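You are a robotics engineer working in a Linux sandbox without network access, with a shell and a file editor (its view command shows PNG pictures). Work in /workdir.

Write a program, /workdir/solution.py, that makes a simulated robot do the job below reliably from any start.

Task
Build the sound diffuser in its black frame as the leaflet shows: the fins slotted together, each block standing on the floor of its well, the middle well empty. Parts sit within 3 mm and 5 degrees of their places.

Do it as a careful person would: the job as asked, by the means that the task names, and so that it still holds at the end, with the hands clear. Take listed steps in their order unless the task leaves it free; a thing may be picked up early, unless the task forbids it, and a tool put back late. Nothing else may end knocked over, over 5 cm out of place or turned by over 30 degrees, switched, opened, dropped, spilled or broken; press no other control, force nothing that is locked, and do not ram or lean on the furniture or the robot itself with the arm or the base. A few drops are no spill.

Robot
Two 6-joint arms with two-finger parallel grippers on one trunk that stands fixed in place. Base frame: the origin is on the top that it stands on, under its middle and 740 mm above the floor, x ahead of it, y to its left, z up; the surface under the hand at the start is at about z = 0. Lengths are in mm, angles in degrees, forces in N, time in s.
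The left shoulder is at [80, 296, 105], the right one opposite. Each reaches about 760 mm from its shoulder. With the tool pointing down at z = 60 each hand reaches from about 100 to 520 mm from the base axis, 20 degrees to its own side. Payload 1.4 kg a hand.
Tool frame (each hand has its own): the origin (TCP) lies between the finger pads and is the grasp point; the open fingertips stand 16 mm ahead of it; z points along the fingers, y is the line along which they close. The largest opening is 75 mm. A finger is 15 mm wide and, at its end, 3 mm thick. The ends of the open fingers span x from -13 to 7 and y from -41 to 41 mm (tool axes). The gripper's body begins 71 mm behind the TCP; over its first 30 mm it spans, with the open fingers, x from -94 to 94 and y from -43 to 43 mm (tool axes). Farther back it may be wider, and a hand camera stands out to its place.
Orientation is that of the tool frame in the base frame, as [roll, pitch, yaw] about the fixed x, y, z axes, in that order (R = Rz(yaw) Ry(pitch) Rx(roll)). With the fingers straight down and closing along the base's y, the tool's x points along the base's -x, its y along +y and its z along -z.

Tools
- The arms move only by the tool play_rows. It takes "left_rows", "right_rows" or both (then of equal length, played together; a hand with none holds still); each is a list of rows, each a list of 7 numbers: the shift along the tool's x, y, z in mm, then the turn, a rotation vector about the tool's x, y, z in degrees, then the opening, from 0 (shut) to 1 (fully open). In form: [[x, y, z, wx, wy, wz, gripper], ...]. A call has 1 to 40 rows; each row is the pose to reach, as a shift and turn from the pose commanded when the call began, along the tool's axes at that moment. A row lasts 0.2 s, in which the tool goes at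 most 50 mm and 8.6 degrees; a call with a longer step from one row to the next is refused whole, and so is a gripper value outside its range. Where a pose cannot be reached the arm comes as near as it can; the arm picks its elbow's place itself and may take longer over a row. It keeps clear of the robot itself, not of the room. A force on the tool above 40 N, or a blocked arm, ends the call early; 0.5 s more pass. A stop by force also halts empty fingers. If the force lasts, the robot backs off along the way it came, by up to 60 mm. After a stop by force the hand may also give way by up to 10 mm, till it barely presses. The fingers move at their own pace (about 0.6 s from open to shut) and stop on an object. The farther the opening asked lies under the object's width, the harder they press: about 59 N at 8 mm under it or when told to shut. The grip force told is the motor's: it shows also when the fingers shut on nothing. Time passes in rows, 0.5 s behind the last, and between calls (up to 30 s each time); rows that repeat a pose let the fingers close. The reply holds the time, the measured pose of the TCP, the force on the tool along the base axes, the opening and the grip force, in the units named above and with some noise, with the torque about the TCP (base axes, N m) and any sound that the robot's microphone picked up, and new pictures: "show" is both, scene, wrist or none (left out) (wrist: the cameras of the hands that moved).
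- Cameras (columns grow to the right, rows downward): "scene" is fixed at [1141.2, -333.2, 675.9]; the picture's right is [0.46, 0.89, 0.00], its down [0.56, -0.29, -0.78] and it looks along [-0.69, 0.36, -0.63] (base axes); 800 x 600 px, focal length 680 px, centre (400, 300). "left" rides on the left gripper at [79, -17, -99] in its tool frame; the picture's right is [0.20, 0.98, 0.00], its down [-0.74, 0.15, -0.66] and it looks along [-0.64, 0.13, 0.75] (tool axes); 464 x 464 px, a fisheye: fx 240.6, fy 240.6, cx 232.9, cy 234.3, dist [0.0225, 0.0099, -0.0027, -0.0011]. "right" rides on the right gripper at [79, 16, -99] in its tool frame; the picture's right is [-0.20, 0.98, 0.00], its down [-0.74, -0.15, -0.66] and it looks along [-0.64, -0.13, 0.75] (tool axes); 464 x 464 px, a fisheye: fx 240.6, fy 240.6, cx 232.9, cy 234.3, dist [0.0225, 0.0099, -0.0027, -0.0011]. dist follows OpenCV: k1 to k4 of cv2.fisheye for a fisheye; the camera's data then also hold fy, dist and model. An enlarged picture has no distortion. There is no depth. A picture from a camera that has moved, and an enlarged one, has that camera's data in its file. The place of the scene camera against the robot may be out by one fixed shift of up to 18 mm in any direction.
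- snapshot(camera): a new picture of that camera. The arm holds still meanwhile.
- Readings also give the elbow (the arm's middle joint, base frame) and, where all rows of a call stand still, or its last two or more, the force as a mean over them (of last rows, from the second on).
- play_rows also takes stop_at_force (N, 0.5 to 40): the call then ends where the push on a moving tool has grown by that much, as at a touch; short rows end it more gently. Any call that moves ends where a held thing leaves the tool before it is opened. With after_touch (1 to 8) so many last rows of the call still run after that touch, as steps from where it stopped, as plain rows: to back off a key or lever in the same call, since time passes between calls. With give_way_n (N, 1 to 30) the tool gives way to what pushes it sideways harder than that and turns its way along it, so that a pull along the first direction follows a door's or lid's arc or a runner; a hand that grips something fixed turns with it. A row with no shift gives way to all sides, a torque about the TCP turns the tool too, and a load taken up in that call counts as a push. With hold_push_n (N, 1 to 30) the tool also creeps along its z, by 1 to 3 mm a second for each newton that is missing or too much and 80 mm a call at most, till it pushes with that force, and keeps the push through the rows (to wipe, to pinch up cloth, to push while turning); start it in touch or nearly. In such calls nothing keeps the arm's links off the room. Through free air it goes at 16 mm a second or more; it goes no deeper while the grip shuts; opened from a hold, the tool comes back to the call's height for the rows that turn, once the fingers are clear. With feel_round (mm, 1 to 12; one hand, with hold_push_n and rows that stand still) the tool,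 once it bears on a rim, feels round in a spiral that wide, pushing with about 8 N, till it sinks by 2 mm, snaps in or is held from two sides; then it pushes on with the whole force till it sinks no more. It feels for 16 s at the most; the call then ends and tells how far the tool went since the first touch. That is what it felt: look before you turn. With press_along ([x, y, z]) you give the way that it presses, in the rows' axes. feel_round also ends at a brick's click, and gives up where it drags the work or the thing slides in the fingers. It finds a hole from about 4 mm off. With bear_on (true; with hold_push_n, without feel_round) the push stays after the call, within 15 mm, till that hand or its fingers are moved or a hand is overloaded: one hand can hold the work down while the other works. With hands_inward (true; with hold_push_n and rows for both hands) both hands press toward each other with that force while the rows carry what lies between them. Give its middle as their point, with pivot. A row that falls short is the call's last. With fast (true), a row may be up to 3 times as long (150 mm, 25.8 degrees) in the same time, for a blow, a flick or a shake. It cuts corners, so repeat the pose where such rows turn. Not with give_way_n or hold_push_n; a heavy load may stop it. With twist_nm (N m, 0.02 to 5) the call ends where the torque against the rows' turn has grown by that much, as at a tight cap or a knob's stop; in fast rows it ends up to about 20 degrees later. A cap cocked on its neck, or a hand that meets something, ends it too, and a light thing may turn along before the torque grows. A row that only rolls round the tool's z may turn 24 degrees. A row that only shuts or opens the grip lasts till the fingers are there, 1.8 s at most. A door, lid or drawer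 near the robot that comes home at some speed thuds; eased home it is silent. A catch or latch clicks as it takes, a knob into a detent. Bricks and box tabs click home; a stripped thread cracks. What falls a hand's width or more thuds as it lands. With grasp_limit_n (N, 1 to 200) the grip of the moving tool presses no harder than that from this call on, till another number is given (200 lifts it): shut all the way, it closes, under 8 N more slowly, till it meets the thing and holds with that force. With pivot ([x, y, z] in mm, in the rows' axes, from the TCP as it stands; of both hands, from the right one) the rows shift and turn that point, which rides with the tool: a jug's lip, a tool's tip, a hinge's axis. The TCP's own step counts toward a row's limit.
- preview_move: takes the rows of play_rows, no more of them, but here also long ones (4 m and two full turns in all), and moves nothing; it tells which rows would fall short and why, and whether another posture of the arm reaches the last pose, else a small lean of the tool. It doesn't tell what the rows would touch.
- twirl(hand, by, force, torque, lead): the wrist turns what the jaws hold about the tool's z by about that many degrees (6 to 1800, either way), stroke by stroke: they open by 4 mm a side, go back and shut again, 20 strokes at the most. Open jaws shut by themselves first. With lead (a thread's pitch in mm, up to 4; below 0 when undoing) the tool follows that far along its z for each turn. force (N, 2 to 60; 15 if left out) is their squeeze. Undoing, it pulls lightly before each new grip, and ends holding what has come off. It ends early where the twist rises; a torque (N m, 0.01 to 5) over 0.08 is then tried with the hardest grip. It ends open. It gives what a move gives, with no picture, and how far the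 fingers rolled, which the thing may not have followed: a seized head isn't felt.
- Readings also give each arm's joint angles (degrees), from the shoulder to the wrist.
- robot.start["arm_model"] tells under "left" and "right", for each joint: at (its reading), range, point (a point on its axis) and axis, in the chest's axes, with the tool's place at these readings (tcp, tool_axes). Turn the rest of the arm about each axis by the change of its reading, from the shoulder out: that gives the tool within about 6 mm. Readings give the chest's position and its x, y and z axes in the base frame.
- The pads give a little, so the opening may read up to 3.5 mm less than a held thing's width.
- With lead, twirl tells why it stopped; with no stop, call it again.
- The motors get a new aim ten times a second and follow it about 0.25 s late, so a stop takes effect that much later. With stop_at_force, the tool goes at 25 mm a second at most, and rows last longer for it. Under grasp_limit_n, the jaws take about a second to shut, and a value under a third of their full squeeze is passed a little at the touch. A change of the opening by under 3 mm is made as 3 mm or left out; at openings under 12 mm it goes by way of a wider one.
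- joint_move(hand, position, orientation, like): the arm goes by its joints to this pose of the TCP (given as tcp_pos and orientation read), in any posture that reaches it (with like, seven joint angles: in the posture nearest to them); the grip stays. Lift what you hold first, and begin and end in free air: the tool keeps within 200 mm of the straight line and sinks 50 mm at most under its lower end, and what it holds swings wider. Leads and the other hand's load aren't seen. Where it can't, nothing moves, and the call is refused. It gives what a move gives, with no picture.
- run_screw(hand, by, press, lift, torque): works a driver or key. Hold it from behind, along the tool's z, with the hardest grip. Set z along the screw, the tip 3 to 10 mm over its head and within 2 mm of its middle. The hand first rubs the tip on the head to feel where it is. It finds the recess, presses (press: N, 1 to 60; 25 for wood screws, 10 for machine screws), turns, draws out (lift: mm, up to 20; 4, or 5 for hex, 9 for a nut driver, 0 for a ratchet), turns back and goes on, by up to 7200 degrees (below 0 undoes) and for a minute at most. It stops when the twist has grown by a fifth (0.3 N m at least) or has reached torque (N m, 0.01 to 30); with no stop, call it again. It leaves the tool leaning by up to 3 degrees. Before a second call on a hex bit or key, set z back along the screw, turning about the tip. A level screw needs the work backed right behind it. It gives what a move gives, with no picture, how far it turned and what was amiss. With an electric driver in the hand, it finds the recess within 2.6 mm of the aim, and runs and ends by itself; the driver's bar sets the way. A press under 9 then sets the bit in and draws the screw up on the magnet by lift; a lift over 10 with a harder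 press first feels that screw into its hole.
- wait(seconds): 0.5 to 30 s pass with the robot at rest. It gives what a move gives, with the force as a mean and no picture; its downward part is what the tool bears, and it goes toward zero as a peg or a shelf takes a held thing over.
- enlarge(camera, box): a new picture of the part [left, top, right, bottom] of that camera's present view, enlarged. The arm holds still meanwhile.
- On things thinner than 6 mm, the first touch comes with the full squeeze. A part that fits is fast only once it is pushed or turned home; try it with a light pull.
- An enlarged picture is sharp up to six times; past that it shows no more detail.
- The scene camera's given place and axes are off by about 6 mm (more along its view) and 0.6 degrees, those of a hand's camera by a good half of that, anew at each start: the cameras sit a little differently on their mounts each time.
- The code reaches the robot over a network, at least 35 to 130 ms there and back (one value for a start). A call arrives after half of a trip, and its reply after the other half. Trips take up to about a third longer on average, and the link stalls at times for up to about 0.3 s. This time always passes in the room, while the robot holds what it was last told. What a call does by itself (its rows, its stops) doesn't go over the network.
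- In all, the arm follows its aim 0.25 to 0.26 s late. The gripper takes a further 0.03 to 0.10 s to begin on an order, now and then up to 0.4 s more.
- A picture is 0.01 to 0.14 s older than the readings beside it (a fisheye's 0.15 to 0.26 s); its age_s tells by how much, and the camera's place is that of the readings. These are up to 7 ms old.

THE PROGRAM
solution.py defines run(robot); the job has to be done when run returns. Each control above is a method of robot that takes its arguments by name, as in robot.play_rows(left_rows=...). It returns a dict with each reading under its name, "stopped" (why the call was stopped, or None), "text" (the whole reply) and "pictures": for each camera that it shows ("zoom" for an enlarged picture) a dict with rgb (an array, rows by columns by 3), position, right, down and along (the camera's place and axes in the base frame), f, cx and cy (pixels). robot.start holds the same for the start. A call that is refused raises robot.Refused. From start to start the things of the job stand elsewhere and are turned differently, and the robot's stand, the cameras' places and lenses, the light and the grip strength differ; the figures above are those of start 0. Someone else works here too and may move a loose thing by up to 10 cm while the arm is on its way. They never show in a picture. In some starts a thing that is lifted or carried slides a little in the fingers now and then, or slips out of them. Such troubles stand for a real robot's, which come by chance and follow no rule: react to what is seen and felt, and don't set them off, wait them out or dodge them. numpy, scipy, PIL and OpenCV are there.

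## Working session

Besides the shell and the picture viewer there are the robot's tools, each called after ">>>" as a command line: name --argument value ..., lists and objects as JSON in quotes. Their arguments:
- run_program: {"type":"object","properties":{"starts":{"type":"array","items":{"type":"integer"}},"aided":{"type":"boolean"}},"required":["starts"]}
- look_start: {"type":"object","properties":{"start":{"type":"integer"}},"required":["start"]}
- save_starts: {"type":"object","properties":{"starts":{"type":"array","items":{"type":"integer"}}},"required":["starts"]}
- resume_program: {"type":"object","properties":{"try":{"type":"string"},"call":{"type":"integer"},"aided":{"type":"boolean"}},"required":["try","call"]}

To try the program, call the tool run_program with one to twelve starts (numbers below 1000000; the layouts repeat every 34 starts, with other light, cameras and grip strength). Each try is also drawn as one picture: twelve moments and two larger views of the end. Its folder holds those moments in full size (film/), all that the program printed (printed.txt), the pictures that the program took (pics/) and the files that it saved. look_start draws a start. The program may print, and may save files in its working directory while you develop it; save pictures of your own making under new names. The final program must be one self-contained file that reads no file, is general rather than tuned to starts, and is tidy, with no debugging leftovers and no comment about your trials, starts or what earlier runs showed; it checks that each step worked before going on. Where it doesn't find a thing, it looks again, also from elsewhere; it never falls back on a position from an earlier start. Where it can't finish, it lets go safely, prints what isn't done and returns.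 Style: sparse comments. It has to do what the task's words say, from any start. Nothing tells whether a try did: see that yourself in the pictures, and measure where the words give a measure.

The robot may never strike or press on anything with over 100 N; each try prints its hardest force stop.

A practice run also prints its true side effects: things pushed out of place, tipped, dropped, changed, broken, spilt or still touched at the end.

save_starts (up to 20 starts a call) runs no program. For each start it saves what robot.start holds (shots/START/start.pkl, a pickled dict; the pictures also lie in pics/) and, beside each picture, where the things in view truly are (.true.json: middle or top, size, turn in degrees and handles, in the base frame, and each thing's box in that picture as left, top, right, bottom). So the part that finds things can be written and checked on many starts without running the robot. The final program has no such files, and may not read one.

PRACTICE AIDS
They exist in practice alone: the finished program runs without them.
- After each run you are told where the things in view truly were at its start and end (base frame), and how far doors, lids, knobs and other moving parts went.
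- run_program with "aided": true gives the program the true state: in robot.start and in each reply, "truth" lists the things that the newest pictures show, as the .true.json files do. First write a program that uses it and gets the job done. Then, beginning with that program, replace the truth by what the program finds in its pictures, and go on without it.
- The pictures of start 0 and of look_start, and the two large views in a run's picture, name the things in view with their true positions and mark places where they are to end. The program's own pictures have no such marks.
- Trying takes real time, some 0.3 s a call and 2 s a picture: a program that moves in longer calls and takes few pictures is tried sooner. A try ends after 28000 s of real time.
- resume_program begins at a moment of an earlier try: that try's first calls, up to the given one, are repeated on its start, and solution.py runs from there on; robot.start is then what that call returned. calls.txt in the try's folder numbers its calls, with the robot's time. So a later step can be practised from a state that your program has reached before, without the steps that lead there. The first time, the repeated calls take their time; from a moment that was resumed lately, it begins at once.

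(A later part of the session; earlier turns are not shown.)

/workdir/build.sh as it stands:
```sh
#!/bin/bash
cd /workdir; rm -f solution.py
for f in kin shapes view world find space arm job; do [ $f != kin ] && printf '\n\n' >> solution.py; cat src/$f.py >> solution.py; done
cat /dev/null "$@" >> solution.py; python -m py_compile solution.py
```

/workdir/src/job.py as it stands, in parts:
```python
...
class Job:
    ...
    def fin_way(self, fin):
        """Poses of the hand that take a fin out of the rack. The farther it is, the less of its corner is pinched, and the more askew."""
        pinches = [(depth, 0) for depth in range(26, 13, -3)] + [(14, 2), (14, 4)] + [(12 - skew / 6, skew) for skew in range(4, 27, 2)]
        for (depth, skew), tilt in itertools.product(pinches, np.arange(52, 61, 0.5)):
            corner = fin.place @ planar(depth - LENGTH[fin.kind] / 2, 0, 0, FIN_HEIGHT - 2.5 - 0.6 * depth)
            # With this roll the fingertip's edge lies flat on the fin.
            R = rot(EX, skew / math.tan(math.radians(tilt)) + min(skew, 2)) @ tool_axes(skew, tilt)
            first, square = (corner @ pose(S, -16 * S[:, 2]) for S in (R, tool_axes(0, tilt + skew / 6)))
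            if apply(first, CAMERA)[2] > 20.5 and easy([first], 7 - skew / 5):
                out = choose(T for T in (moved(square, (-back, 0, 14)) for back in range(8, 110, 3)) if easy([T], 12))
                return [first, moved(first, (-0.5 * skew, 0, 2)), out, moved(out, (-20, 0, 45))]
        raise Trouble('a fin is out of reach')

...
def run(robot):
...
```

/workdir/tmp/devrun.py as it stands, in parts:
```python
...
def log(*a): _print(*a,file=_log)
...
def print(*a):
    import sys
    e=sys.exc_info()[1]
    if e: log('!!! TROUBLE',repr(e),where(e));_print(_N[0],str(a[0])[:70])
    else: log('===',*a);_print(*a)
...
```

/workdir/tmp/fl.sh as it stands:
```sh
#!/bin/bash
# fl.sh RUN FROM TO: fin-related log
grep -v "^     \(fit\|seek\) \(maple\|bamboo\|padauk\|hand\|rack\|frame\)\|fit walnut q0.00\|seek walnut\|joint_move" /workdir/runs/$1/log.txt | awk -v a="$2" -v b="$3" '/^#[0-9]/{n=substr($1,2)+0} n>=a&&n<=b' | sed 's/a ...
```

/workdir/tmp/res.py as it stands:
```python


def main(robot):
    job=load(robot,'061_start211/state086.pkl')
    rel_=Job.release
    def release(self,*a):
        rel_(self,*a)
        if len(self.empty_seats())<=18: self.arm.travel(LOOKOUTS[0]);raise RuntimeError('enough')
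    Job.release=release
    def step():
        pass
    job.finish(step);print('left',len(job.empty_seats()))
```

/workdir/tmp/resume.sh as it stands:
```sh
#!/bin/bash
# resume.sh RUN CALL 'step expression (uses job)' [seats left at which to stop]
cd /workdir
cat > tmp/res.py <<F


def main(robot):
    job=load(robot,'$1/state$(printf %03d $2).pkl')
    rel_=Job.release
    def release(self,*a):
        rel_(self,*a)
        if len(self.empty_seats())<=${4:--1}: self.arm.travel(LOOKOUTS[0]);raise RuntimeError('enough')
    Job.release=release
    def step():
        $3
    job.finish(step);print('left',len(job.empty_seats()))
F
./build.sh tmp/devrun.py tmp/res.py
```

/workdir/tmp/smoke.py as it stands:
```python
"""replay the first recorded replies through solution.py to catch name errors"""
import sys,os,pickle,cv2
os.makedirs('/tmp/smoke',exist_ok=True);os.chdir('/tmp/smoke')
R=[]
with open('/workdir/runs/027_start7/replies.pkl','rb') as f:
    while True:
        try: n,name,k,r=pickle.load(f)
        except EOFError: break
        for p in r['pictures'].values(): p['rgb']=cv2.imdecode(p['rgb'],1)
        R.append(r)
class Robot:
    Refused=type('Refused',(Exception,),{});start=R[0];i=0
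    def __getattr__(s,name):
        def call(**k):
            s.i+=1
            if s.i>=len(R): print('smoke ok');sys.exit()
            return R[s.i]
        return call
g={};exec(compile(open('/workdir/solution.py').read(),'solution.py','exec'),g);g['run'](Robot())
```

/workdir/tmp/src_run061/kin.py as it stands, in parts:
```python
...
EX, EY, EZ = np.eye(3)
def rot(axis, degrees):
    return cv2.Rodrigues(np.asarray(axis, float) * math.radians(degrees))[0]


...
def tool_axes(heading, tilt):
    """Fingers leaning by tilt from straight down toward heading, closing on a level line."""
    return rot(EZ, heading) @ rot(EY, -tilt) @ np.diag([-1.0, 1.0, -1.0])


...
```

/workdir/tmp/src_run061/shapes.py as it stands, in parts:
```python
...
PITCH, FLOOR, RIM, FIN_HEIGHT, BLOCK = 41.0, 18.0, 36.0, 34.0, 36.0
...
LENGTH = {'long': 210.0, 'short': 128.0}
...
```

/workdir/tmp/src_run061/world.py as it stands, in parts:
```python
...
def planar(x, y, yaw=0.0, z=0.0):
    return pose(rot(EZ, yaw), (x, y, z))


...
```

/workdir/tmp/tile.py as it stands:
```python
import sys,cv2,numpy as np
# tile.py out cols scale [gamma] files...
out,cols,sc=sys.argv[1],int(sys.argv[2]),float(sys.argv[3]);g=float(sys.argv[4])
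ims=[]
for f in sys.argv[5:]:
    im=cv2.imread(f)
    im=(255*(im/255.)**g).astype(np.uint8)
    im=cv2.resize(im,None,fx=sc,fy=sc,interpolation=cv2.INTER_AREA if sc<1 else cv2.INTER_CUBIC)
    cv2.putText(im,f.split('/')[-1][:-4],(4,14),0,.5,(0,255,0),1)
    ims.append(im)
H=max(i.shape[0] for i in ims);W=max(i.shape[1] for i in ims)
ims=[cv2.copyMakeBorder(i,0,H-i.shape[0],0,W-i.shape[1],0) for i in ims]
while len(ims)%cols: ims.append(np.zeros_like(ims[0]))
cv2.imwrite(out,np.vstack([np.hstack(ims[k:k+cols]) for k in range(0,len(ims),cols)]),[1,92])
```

```bash
cd /workdir && python - <<'E'
s=open('src/job.py').read()
old=s[s.index("        pinches = [(depth, 0) for depth"):s.index("            first, square = (corner")]
new='''        pinches = ([(depth, 0, 0) for depth in range(26, 13, -3)] + [(14, 2, 2), (14, 4, 2)] +
                   [(12 - skew / 6, skew, 2) for skew in range(4, 15, 2)] + [(10, 12, twist) for twist in range(4, 25, 2)])
        for (depth, skew, twist), tilt in itertools.product(pinches, np.arange(52, 61, 0.5)):
            corner = fin.place @ planar(depth - LENGTH[fin.kind] / 2, 0, 0, FIN_HEIGHT - 2.5 - 0.6 * depth)
            # Without the twist, this roll lays the fingertip's edge flat on the fin.
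            R = rot(EX, skew / math.tan(math.radians(tilt)) + twist) @ tool_axes(skew, tilt)
'''
s=s.replace(old,new)
open('src/job.py','w').write(s)
E
python tmp/mock.py 061_start211/state086.pkl; tmp/resume.sh 061_start211 86 'pass' 18
```

```text
061_start211/state086.pkl ok 230 590 cpu 15 [2. 8.]
```

>>> resume_program --try "061_start211" --call 86 --aided true

```text
start 211: the program crashed; ended at 182 s after 0 calls; force stops 0; side effects: none; picture: runs/065_start211/film.png
truly, at the start (base frame, mm): diffuser frame middle [512.0, -30.0, 18.0], turned 9.0 degrees; long fin middle [760.0, 37.0, 22.0], turned 0.0 degrees; long fin middle [760.0, 75.0, 22.0], turned 0.0 degrees; short fin middle [760.0, -115.0, 22.0], turned 0.0 degrees; short fin middle [760.0, -77.0, 22.0], turned 0.0 degrees; short fin middle [760.0, -39.0, 22.0], turned 0.0 degrees; short fin middle [760.0, -1.0, 22.0], turned 0.0 degrees; maple diffuser block middle [411.0, -215.0, 25.0], turned 32.0 degrees; maple diffuser block middle [297.0, -174.0, 25.0], turned -25.0 degrees; maple diffuser block middle [204.0, -163.0, 25.0], turned -2.0 degrees; maple diffuser block middle [327.0, -75.0, 25.0], turned 4.0 degrees; bamboo diffuser block middle [269.0, -49.0, 34.0], turned 4.0 degrees; bamboo diffuser block middle [181.0, -28.0, 34.0], turned 4.0 degrees; bamboo diffuser block middle [112.0, -80.0, 34.0], turned -34.0 degrees; padauk diffuser block middle [322.0, 60.0, 43.0], turned 13.0 degrees; padauk diffuser block middle [256.0, 90.0, 43.0], turned 13.0 degrees
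truly, at the end (base frame, mm): diffuser frame middle [480.0, -216.0, 18.0], turned -9.0 degrees; long fin middle [483.0, -195.0, 35.0], turned -9.0 degrees; long fin middle [774.0, 75.0, 22.0], turned 0.0 degrees; short fin middle [760.0, -115.0, 22.0], turned 0.0 degrees; short fin middle [760.0, -77.0, 22.0], turned 0.0 degrees; short fin middle [760.0, -39.0, 22.0], turned 0.0 degrees; short fin middle [760.0, -1.0, 22.0], turned 0.0 degrees; maple diffuser block middle [236.0, -239.0, 25.0], turned 18.0 degrees; maple diffuser block middle [297.0, -174.0, 25.0], turned -25.0 degrees; maple diffuser block middle [204.0, -163.0, 25.0], turned -2.0 degrees; maple diffuser block middle [327.0, -75.0, 25.0], turned 4.0 degrees; bamboo diffuser block middle [269.0, -49.0, 34.0], turned 4.0 degrees; bamboo diffuser block middle [112.0, -80.0, 34.0], turned -34.0 degrees; padauk diffuser block middle [322.0, 60.0, 43.0], turned 13.0 degrees; padauk diffuser block middle [256.0, 90.0, 43.0], turned 13.0 degrees; padauk diffuser block middle [188.0, 39.0, 43.0], turned -14.0 degrees
Traceback (most recent call last):
  File "solution.py", line 1884, in <module>
    for _n in ('fill_well','fill_grooves','set_aside','move_frame','put_down','put_block','stand_fin','grip_middle','draw_fin','push_home','dig_out','right_fin','shift_block','drag_fin'): traced(_n)
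                                                                                                                                                                                            ~~~~~~^^^^
  File "solution.py", line 1877, in traced
    f=getattr(Job,name)
AttributeError: type object 'Job' has no attribute 'drag_fin'. Did you mean: 'draw_fin'?
```

```bash
cd /workdir && sed -i "s/,'drag_fin')/)/" tmp/devrun.py && tmp/resume.sh 061_start211 86 'pass' 18 && python tmp/smoke.py
```

```text
88 END
```

>>> resume_program --try "061_start211" --call 86 --aided true

```text
start 211: the program ran to its end; ended at 237 s after 30 calls; force stops 0; side effects: none; picture: runs/066_start211/film.png
truly, at the start (base frame, mm): diffuser frame middle [512.0, -30.0, 18.0], turned 9.0 degrees; long fin middle [760.0, 37.0, 22.0], turned 0.0 degrees; long fin middle [760.0, 75.0, 22.0], turned 0.0 degrees; short fin middle [760.0, -115.0, 22.0], turned 0.0 degrees; short fin middle [760.0, -77.0, 22.0], turned 0.0 degrees; short fin middle [760.0, -39.0, 22.0], turned 0.0 degrees; short fin middle [760.0, -1.0, 22.0], turned 0.0 degrees; maple diffuser block middle [411.0, -215.0, 25.0], turned 32.0 degrees; maple diffuser block middle [297.0, -174.0, 25.0], turned -25.0 degrees; maple diffuser block middle [204.0, -163.0, 25.0], turned -2.0 degrees; maple diffuser block middle [327.0, -75.0, 25.0], turned 4.0 degrees; bamboo diffuser block middle [269.0, -49.0, 34.0], turned 4.0 degrees; bamboo diffuser block middle [181.0, -28.0, 34.0], turned 4.0 degrees; bamboo diffuser block middle [112.0, -80.0, 34.0], turned -34.0 degrees; padauk diffuser block middle [322.0, 60.0, 43.0], turned 13.0 degrees; padauk diffuser block middle [256.0, 90.0, 43.0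], turned 13.0 degrees
truly, at the end (base frame, mm): diffuser frame middle [480.0, -216.0, 18.0], turned -9.0 degrees; long fin middle [483.0, -195.0, 35.0], turned -9.0 degrees; long fin middle [477.0, -236.0, 35.0], turned -9.0 degrees; short fin middle [760.0, -115.0, 22.0], turned 0.0 degrees; short fin middle [760.0, -77.0, 22.0], turned 0.0 degrees; short fin middle [760.0, -39.0, 22.0], turned 0.0 degrees; short fin middle [760.0, -1.0, 22.0], turned 0.0 degrees; maple diffuser block middle [236.0, -239.0, 25.0], turned 18.0 degrees; maple diffuser block middle [297.0, -174.0, 25.0], turned -25.0 degrees; maple diffuser block middle [204.0, -163.0, 25.0], turned -2.0 degrees; maple diffuser block middle [327.0, -75.0, 25.0], turned 4.0 degrees; bamboo diffuser block middle [269.0, -49.0, 34.0], turned 4.0 degrees; bamboo diffuser block middle [181.0, -28.0, 34.0], turned 4.0 degrees; bamboo diffuser block middle [112.0, -80.0, 34.0], turned -34.0 degrees; padauk diffuser block middle [322.0, 60.0, 43.0], turned 13.0 degrees; padauk diffuser block middle [256.0, 90.0, 43.0], turned 13.0 degrees
116 END
```

```bash
cd /workdir && tmp/fl.sh 066_start211 86 100 | head -24; cp -r src tmp/src_twist
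```

```text
#87 t184 7 F [-3.1 -1.8 1.3] gap 24.5 0.1 
#88 look at [660.04 76.53 61.86]
 fit long q0.50 n33 [-0.73 -0.04 0.13] [ 0.05 0.02 -0.09]
#89 t187 6 F [-11.2 -5.9 -0.5] gap 24.5 0.2 
 line to [670.65 76.8 42.35] miss [-2.72 2.82 -1.38] [-0.32 0.47 0.32]
#90 t189 7 F [0.7 0.9 0.3] gap 24.5 0.0 
 line to [681.65 76.89 37.35] miss [0.91 0.51 3.08] [ 0.06 -0.04 -0.04]
#91 t190 4 F [-0.7 -0.1 0.6] gap 24.5 0.0 
 crept miss [-0.14 -0.21 1.15] [-0.01 0.18 -0.02] stretch 5.7
#92 t191 1 F [ 0.2 -1. 3. ] gap 4.2 52.6 
#93 t198 28 F [ 2.7 0.6 -2.1] gap 2.8 52.8 
 line to [578.01 82.96 97.74] miss [ 1.36 -4.07 -9.21] [-0.87 0.88 -0.32]
#94 t202 20 F [-3.1 1.6 -0.8] gap 2.8 53.0 
#95 look at [ 395.19 -323.75 66.92]
=== stand_fin ('long', ([ 501.82, -336.25, 29.18])) [ 503.2 -338.47 0. ]
#96 t205 7 [('grasp_limit_n', 12)] F [-0.8 -0.2 3. ] gap 3.2 13.2 
 line to [ 395.7 -325.23 35.86] miss [ 2.25 -0.54 0.59] [-0.12 0.08 -0.1 ]
#97 t206 1 F [0.1 1.9 1.4] gap 13.2 0.1 
=== grip_middle ('long', ([ 505.38, -339.27, 0. ])) [ 0. -20.5 18. ]
#98 t211 18 F [-1.2 0.8 -0.5] gap 13.2 0.1 
 line to [ 501.41 -338.75 36.8 ] miss [0.04 0.37 0.41] [-0.08 0.18 0.28]
#99 t212 1 F [-5.7 1.3 -0.1] gap 3.0 53.5 
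#100 look at [ 501.26 -338.38 37.35]
 seek long True 45 46 46 46 46 49 62 61 62 62 52 from [ 2.1 0. 37.53] to [-4.85 0.2 37.54] [ -0.26 -170.26 0.86]
```

```bash
cd /workdir && tmp/fl.sh 061_start213 130 146 | head -30; ls runs/061_start213/v1[34]*.jpg; ls -d runs/*_start{9,43,77,111,145,179,213}
```

```text
#130 t267 19 F [-10.5 -1.3 -5.2] gap 2.8 55.2 
#131 look at [ 498.75 -230.58 111.89]
 fit short q0.53 n70 [-0.24 -0.25 0.31] [0.01 0.25 0.03]
 fit short? q0.53 n71 [-0.32 -0.45 0.66] [0.03 0.2 0.01]
 REL near [-1.4 1.11 49.55] far [-2.09 0.16 62.83] roll 0.09
#132 t271 10 F [0.4 0.2 0.7] gap 2.8 55.2 
 line to [ 498.89 -228.32 74.5 ] miss [0.02 0.22 1.16] [ 0.04 -0.15 0.17]
#133 look at [ 498.91 -228. 75.86]
 fit short q0.50 n75 [-0.06 -0.27 0.33] [ 0.03 -0. -0.06]
 fit short? q0.50 n75 [-0.07 -0.36 0.26] [-0.08 0. -0.07]
 REL near [ 1.5 0.42 13.34] far [ 0.8 0.74 26.73] roll -0.17
#134 t277 18 F [ 2.7 -0.9 6. ] gap 2.8 54.7 
 line to [ 499.27 -226.23 46.91] miss [ 0.13 -0.11 8.73] [ 0.01 -0.26 0.16]
#135 look at [ 499.4 -226.34 55.64]
 fit short q0.61 n61 [-0.07 0.16 0.17] [0.08 0.02 0.04]
 fit short? q0.62 n60 [-0.02 0.58 0.31] [ 0.5 -0.04 0.12]
 REL near [-0.55 -0.32 0.64] far [-0.55 0.23 0.77] roll -0.34
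=== release ('short', ([ 500.56, -221.76, 18.7 ])) [20.5 0. 18. ]
#136 t279 1 F [-0.5 -0.6 3.8] gap 2.8 55.3 
 line to [ 499.72 -226.19 56.41] miss [-0. 0.1 0.2] [0. 0. 0.]
#137 t280 1 F [-0.9 -0.3 1.9] gap 15.8 0.0 
#138 t281 3 F [-3.4 -0.9 -1.7] gap 15.8 0.0 
 line to [ 499.7 -226.12 96.5 ] miss [0.3 0.5 0.38] [ 0.03 0.02 -0. ]
#139 look at [ 499.59 -225.65 96.78]
 fit short q0.60 n97 [ 0.06 -0.03 0.15] [-0. -0.01 0.13]
 fit short? q0.60 n97 [-0.09 -0.05 1.38] [ 0.39 -0.16 0.19]
=== saved 139 in
=== fill_grooves short [-20.5 0. 18. ]
=== draw_fin ('short', ([756.96, -32.97, 5. ]))
#140 t288 25 F [6.3 4.1 1.2] gap 23.9 0.1 
runs/061_start213/v131.jpg
runs/061_start213/v133.jpg
runs/061_start213/v135.jpg
runs/061_start213/v139.jpg
runs/061_start213/v141.jpg
runs/011_start9
runs/039_start145
runs/045_start179
runs/061_start213ls: cannot access 'runs/*_start43': No such file or directory
ls: cannot access 'runs/*_start77': No such file or directory
ls: cannot access 'runs/*_start111': No such file or directory
```

```bash
cd /workdir && tmp/fl.sh 061_start213 140 150 | head -14; grep -n "=== draw_fin" -A1 runs/061_start213/log.txt | grep "^.*#" | head -6; ls runs/061_start213/pics | head -3; ls runs/061_start213/pics | grep scene; python - <<'E'
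import re,subprocess
L=open('/workdir/runs/061_start213/log.txt').read().split('\n')
ns=[]
for i,l in enumerate(L):
    if l.startswith('=== draw_fin'):
        for m in L[i:i+5]:
            if 'look at' in m: ns.append(int(m[1:].split()[0]));break
print(ns)
subprocess.run(['python','tmp/tile.py','tmp/a.jpg','3','0.55','1']+[f'runs/061_start213/v{n:03d}.jpg' for n in ns[:6]])
E
```

```text
#140 t288 25 F [6.3 4.1 1.2] gap 23.9 0.1 
#141 look at [671.09 -32.93 61.44]
 fit short q0.08 n38 [0.36 0.09 0.01] [-0.03 0.02 -0.17]
#142 t291 6 F [-2.9 -0.8 0.9] gap 23.9 0.1 
 line to [682.24 -33.38 41.46] miss [-2.8 0.92 2.47] [-0.32 0.09 0.22]
#143 t293 8 F [-7. -3.5 -0.4] gap 23.9 0.0 
 line to [693.24 -33.33 36.46] miss [0.92 0.31 4.59] [ 0.14 -0.25 -0.16]
#144 t294 4 F [2. 0.5 1.2] gap 23.9 0.0 
 crept miss [ 0.06 -0.1 2.11] [ 0.02 0.04 -0.14] stretch 8.5
#145 t295 1 F [-3.2 -1.9 0.1] gap 0.0 42.3 
!!! TROUBLE Trouble('the fingers missed a fin') work:1742 g:1879 fill_grooves:1697 g:1879 draw_fin:1576
=== saved 145 trouble
#147 t296 1 F [-3.7 -1.2 0.5] gap 0.0 42.1 
#148 t298 1 F [0.8 0.7 0.5] gap 23.9 0.1 
125-#38 t84 play_rows 15  F [-11.9  -8.8  -0.9] gap 22.9 0.1 
192-#62 t129 play_rows 13  F [ 1.4 -0.8  1.3] gap 23.9 0.1 
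261-#88 t180 play_rows 16  F [7.5 2.8 1.3] gap 23.9 0.1 
330-#114 t234 play_rows 27  F [9.3 3.5 0.8] gap 23.9 0.1 
399-#140 t288 play_rows 25  F [6.3 4.1 1.2] gap 23.9 0.1 
513-#169 t350 play_rows 6  F [0.9 1.1 3.1] gap 24.2 0.1 
000_left.json
000_left.png
000_right.json
000_scene.json
000_scene.png
178_scene.json
178_scene.png
231_scene.json
231_scene.png
255_scene.json
255_scene.png
279_scene.json
279_scene.png
302_scene.json
302_scene.png
325_scene.json
325_scene.png
348_scene.json
348_scene.png
371_scene.json
371_scene.png
[39, 63, 89, 115, 141, 170]
```

View /workdir/tmp/a.jpg

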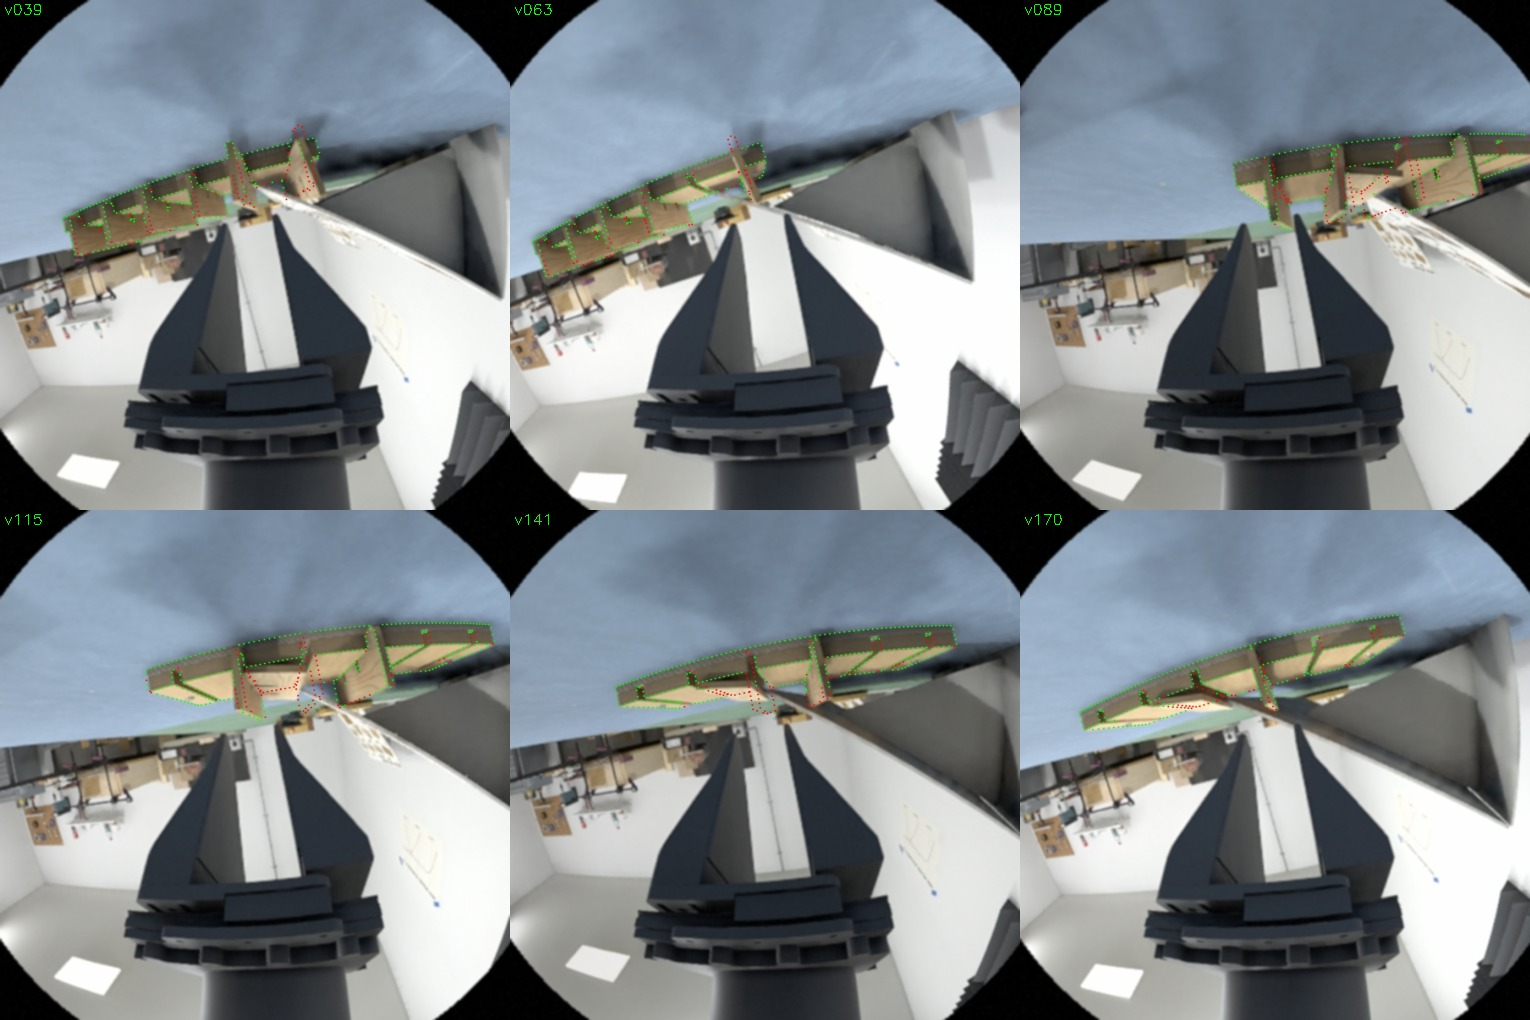

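```bash
cd /workdir && sed -n '/def fin_way/,/raise Trouble/p' src/job.py; ./build.sh tmp/devrun.py && python tmp/smoke.py && python tmp/mock.py 038_start121/state009.pkl 061_start211/state009.pkl
```

```text
    def fin_way(self, fin):
        """Poses of the hand that take a fin out of the rack. The farther it is, the less of its corner is pinched, and the more askew."""
        pinches = ([(depth, 0, 0) for depth in range(26, 13, -3)] + [(14, 2, 2), (14, 4, 2)] +
                   [(12 - skew / 6, skew, 2) for skew in range(4, 15, 2)] + [(10, 12, twist) for twist in range(4, 25, 2)])
        for (depth, skew, twist), tilt in itertools.product(pinches, np.arange(52, 61, 0.5)):
            corner = fin.place @ planar(depth - LENGTH[fin.kind] / 2, 0, 0, FIN_HEIGHT - 2.5 - 0.6 * depth)
            # Without the twist, this roll lays the fingertip's edge flat on the fin.
            R = rot(EX, skew / math.tan(math.radians(tilt)) + twist) @ tool_axes(skew, tilt)
            first, square = (corner @ pose(S, -16 * S[:, 2]) for S in (R, tool_axes(0, tilt + skew / 6)))
            if apply(first, CAMERA)[2] > 20.5 and easy([first], 7 - skew / 5):
                out = choose(T for T in (moved(square, (-back, 0, 14)) for back in range(8, 110, 3)) if easy([T], 12))
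                return [first, moved(first, (-0.5 * skew, 0, 2)), out, moved(out, (-20, 0, 45))]
        raise Trouble('a fin is out of reach')
smoke ok
038_start121/state009.pkl ok 253 639 cpu 13 [ 1. 13.]
061_start211/state009.pkl ok 261 661 cpu 17 [ 2. 10.]
```

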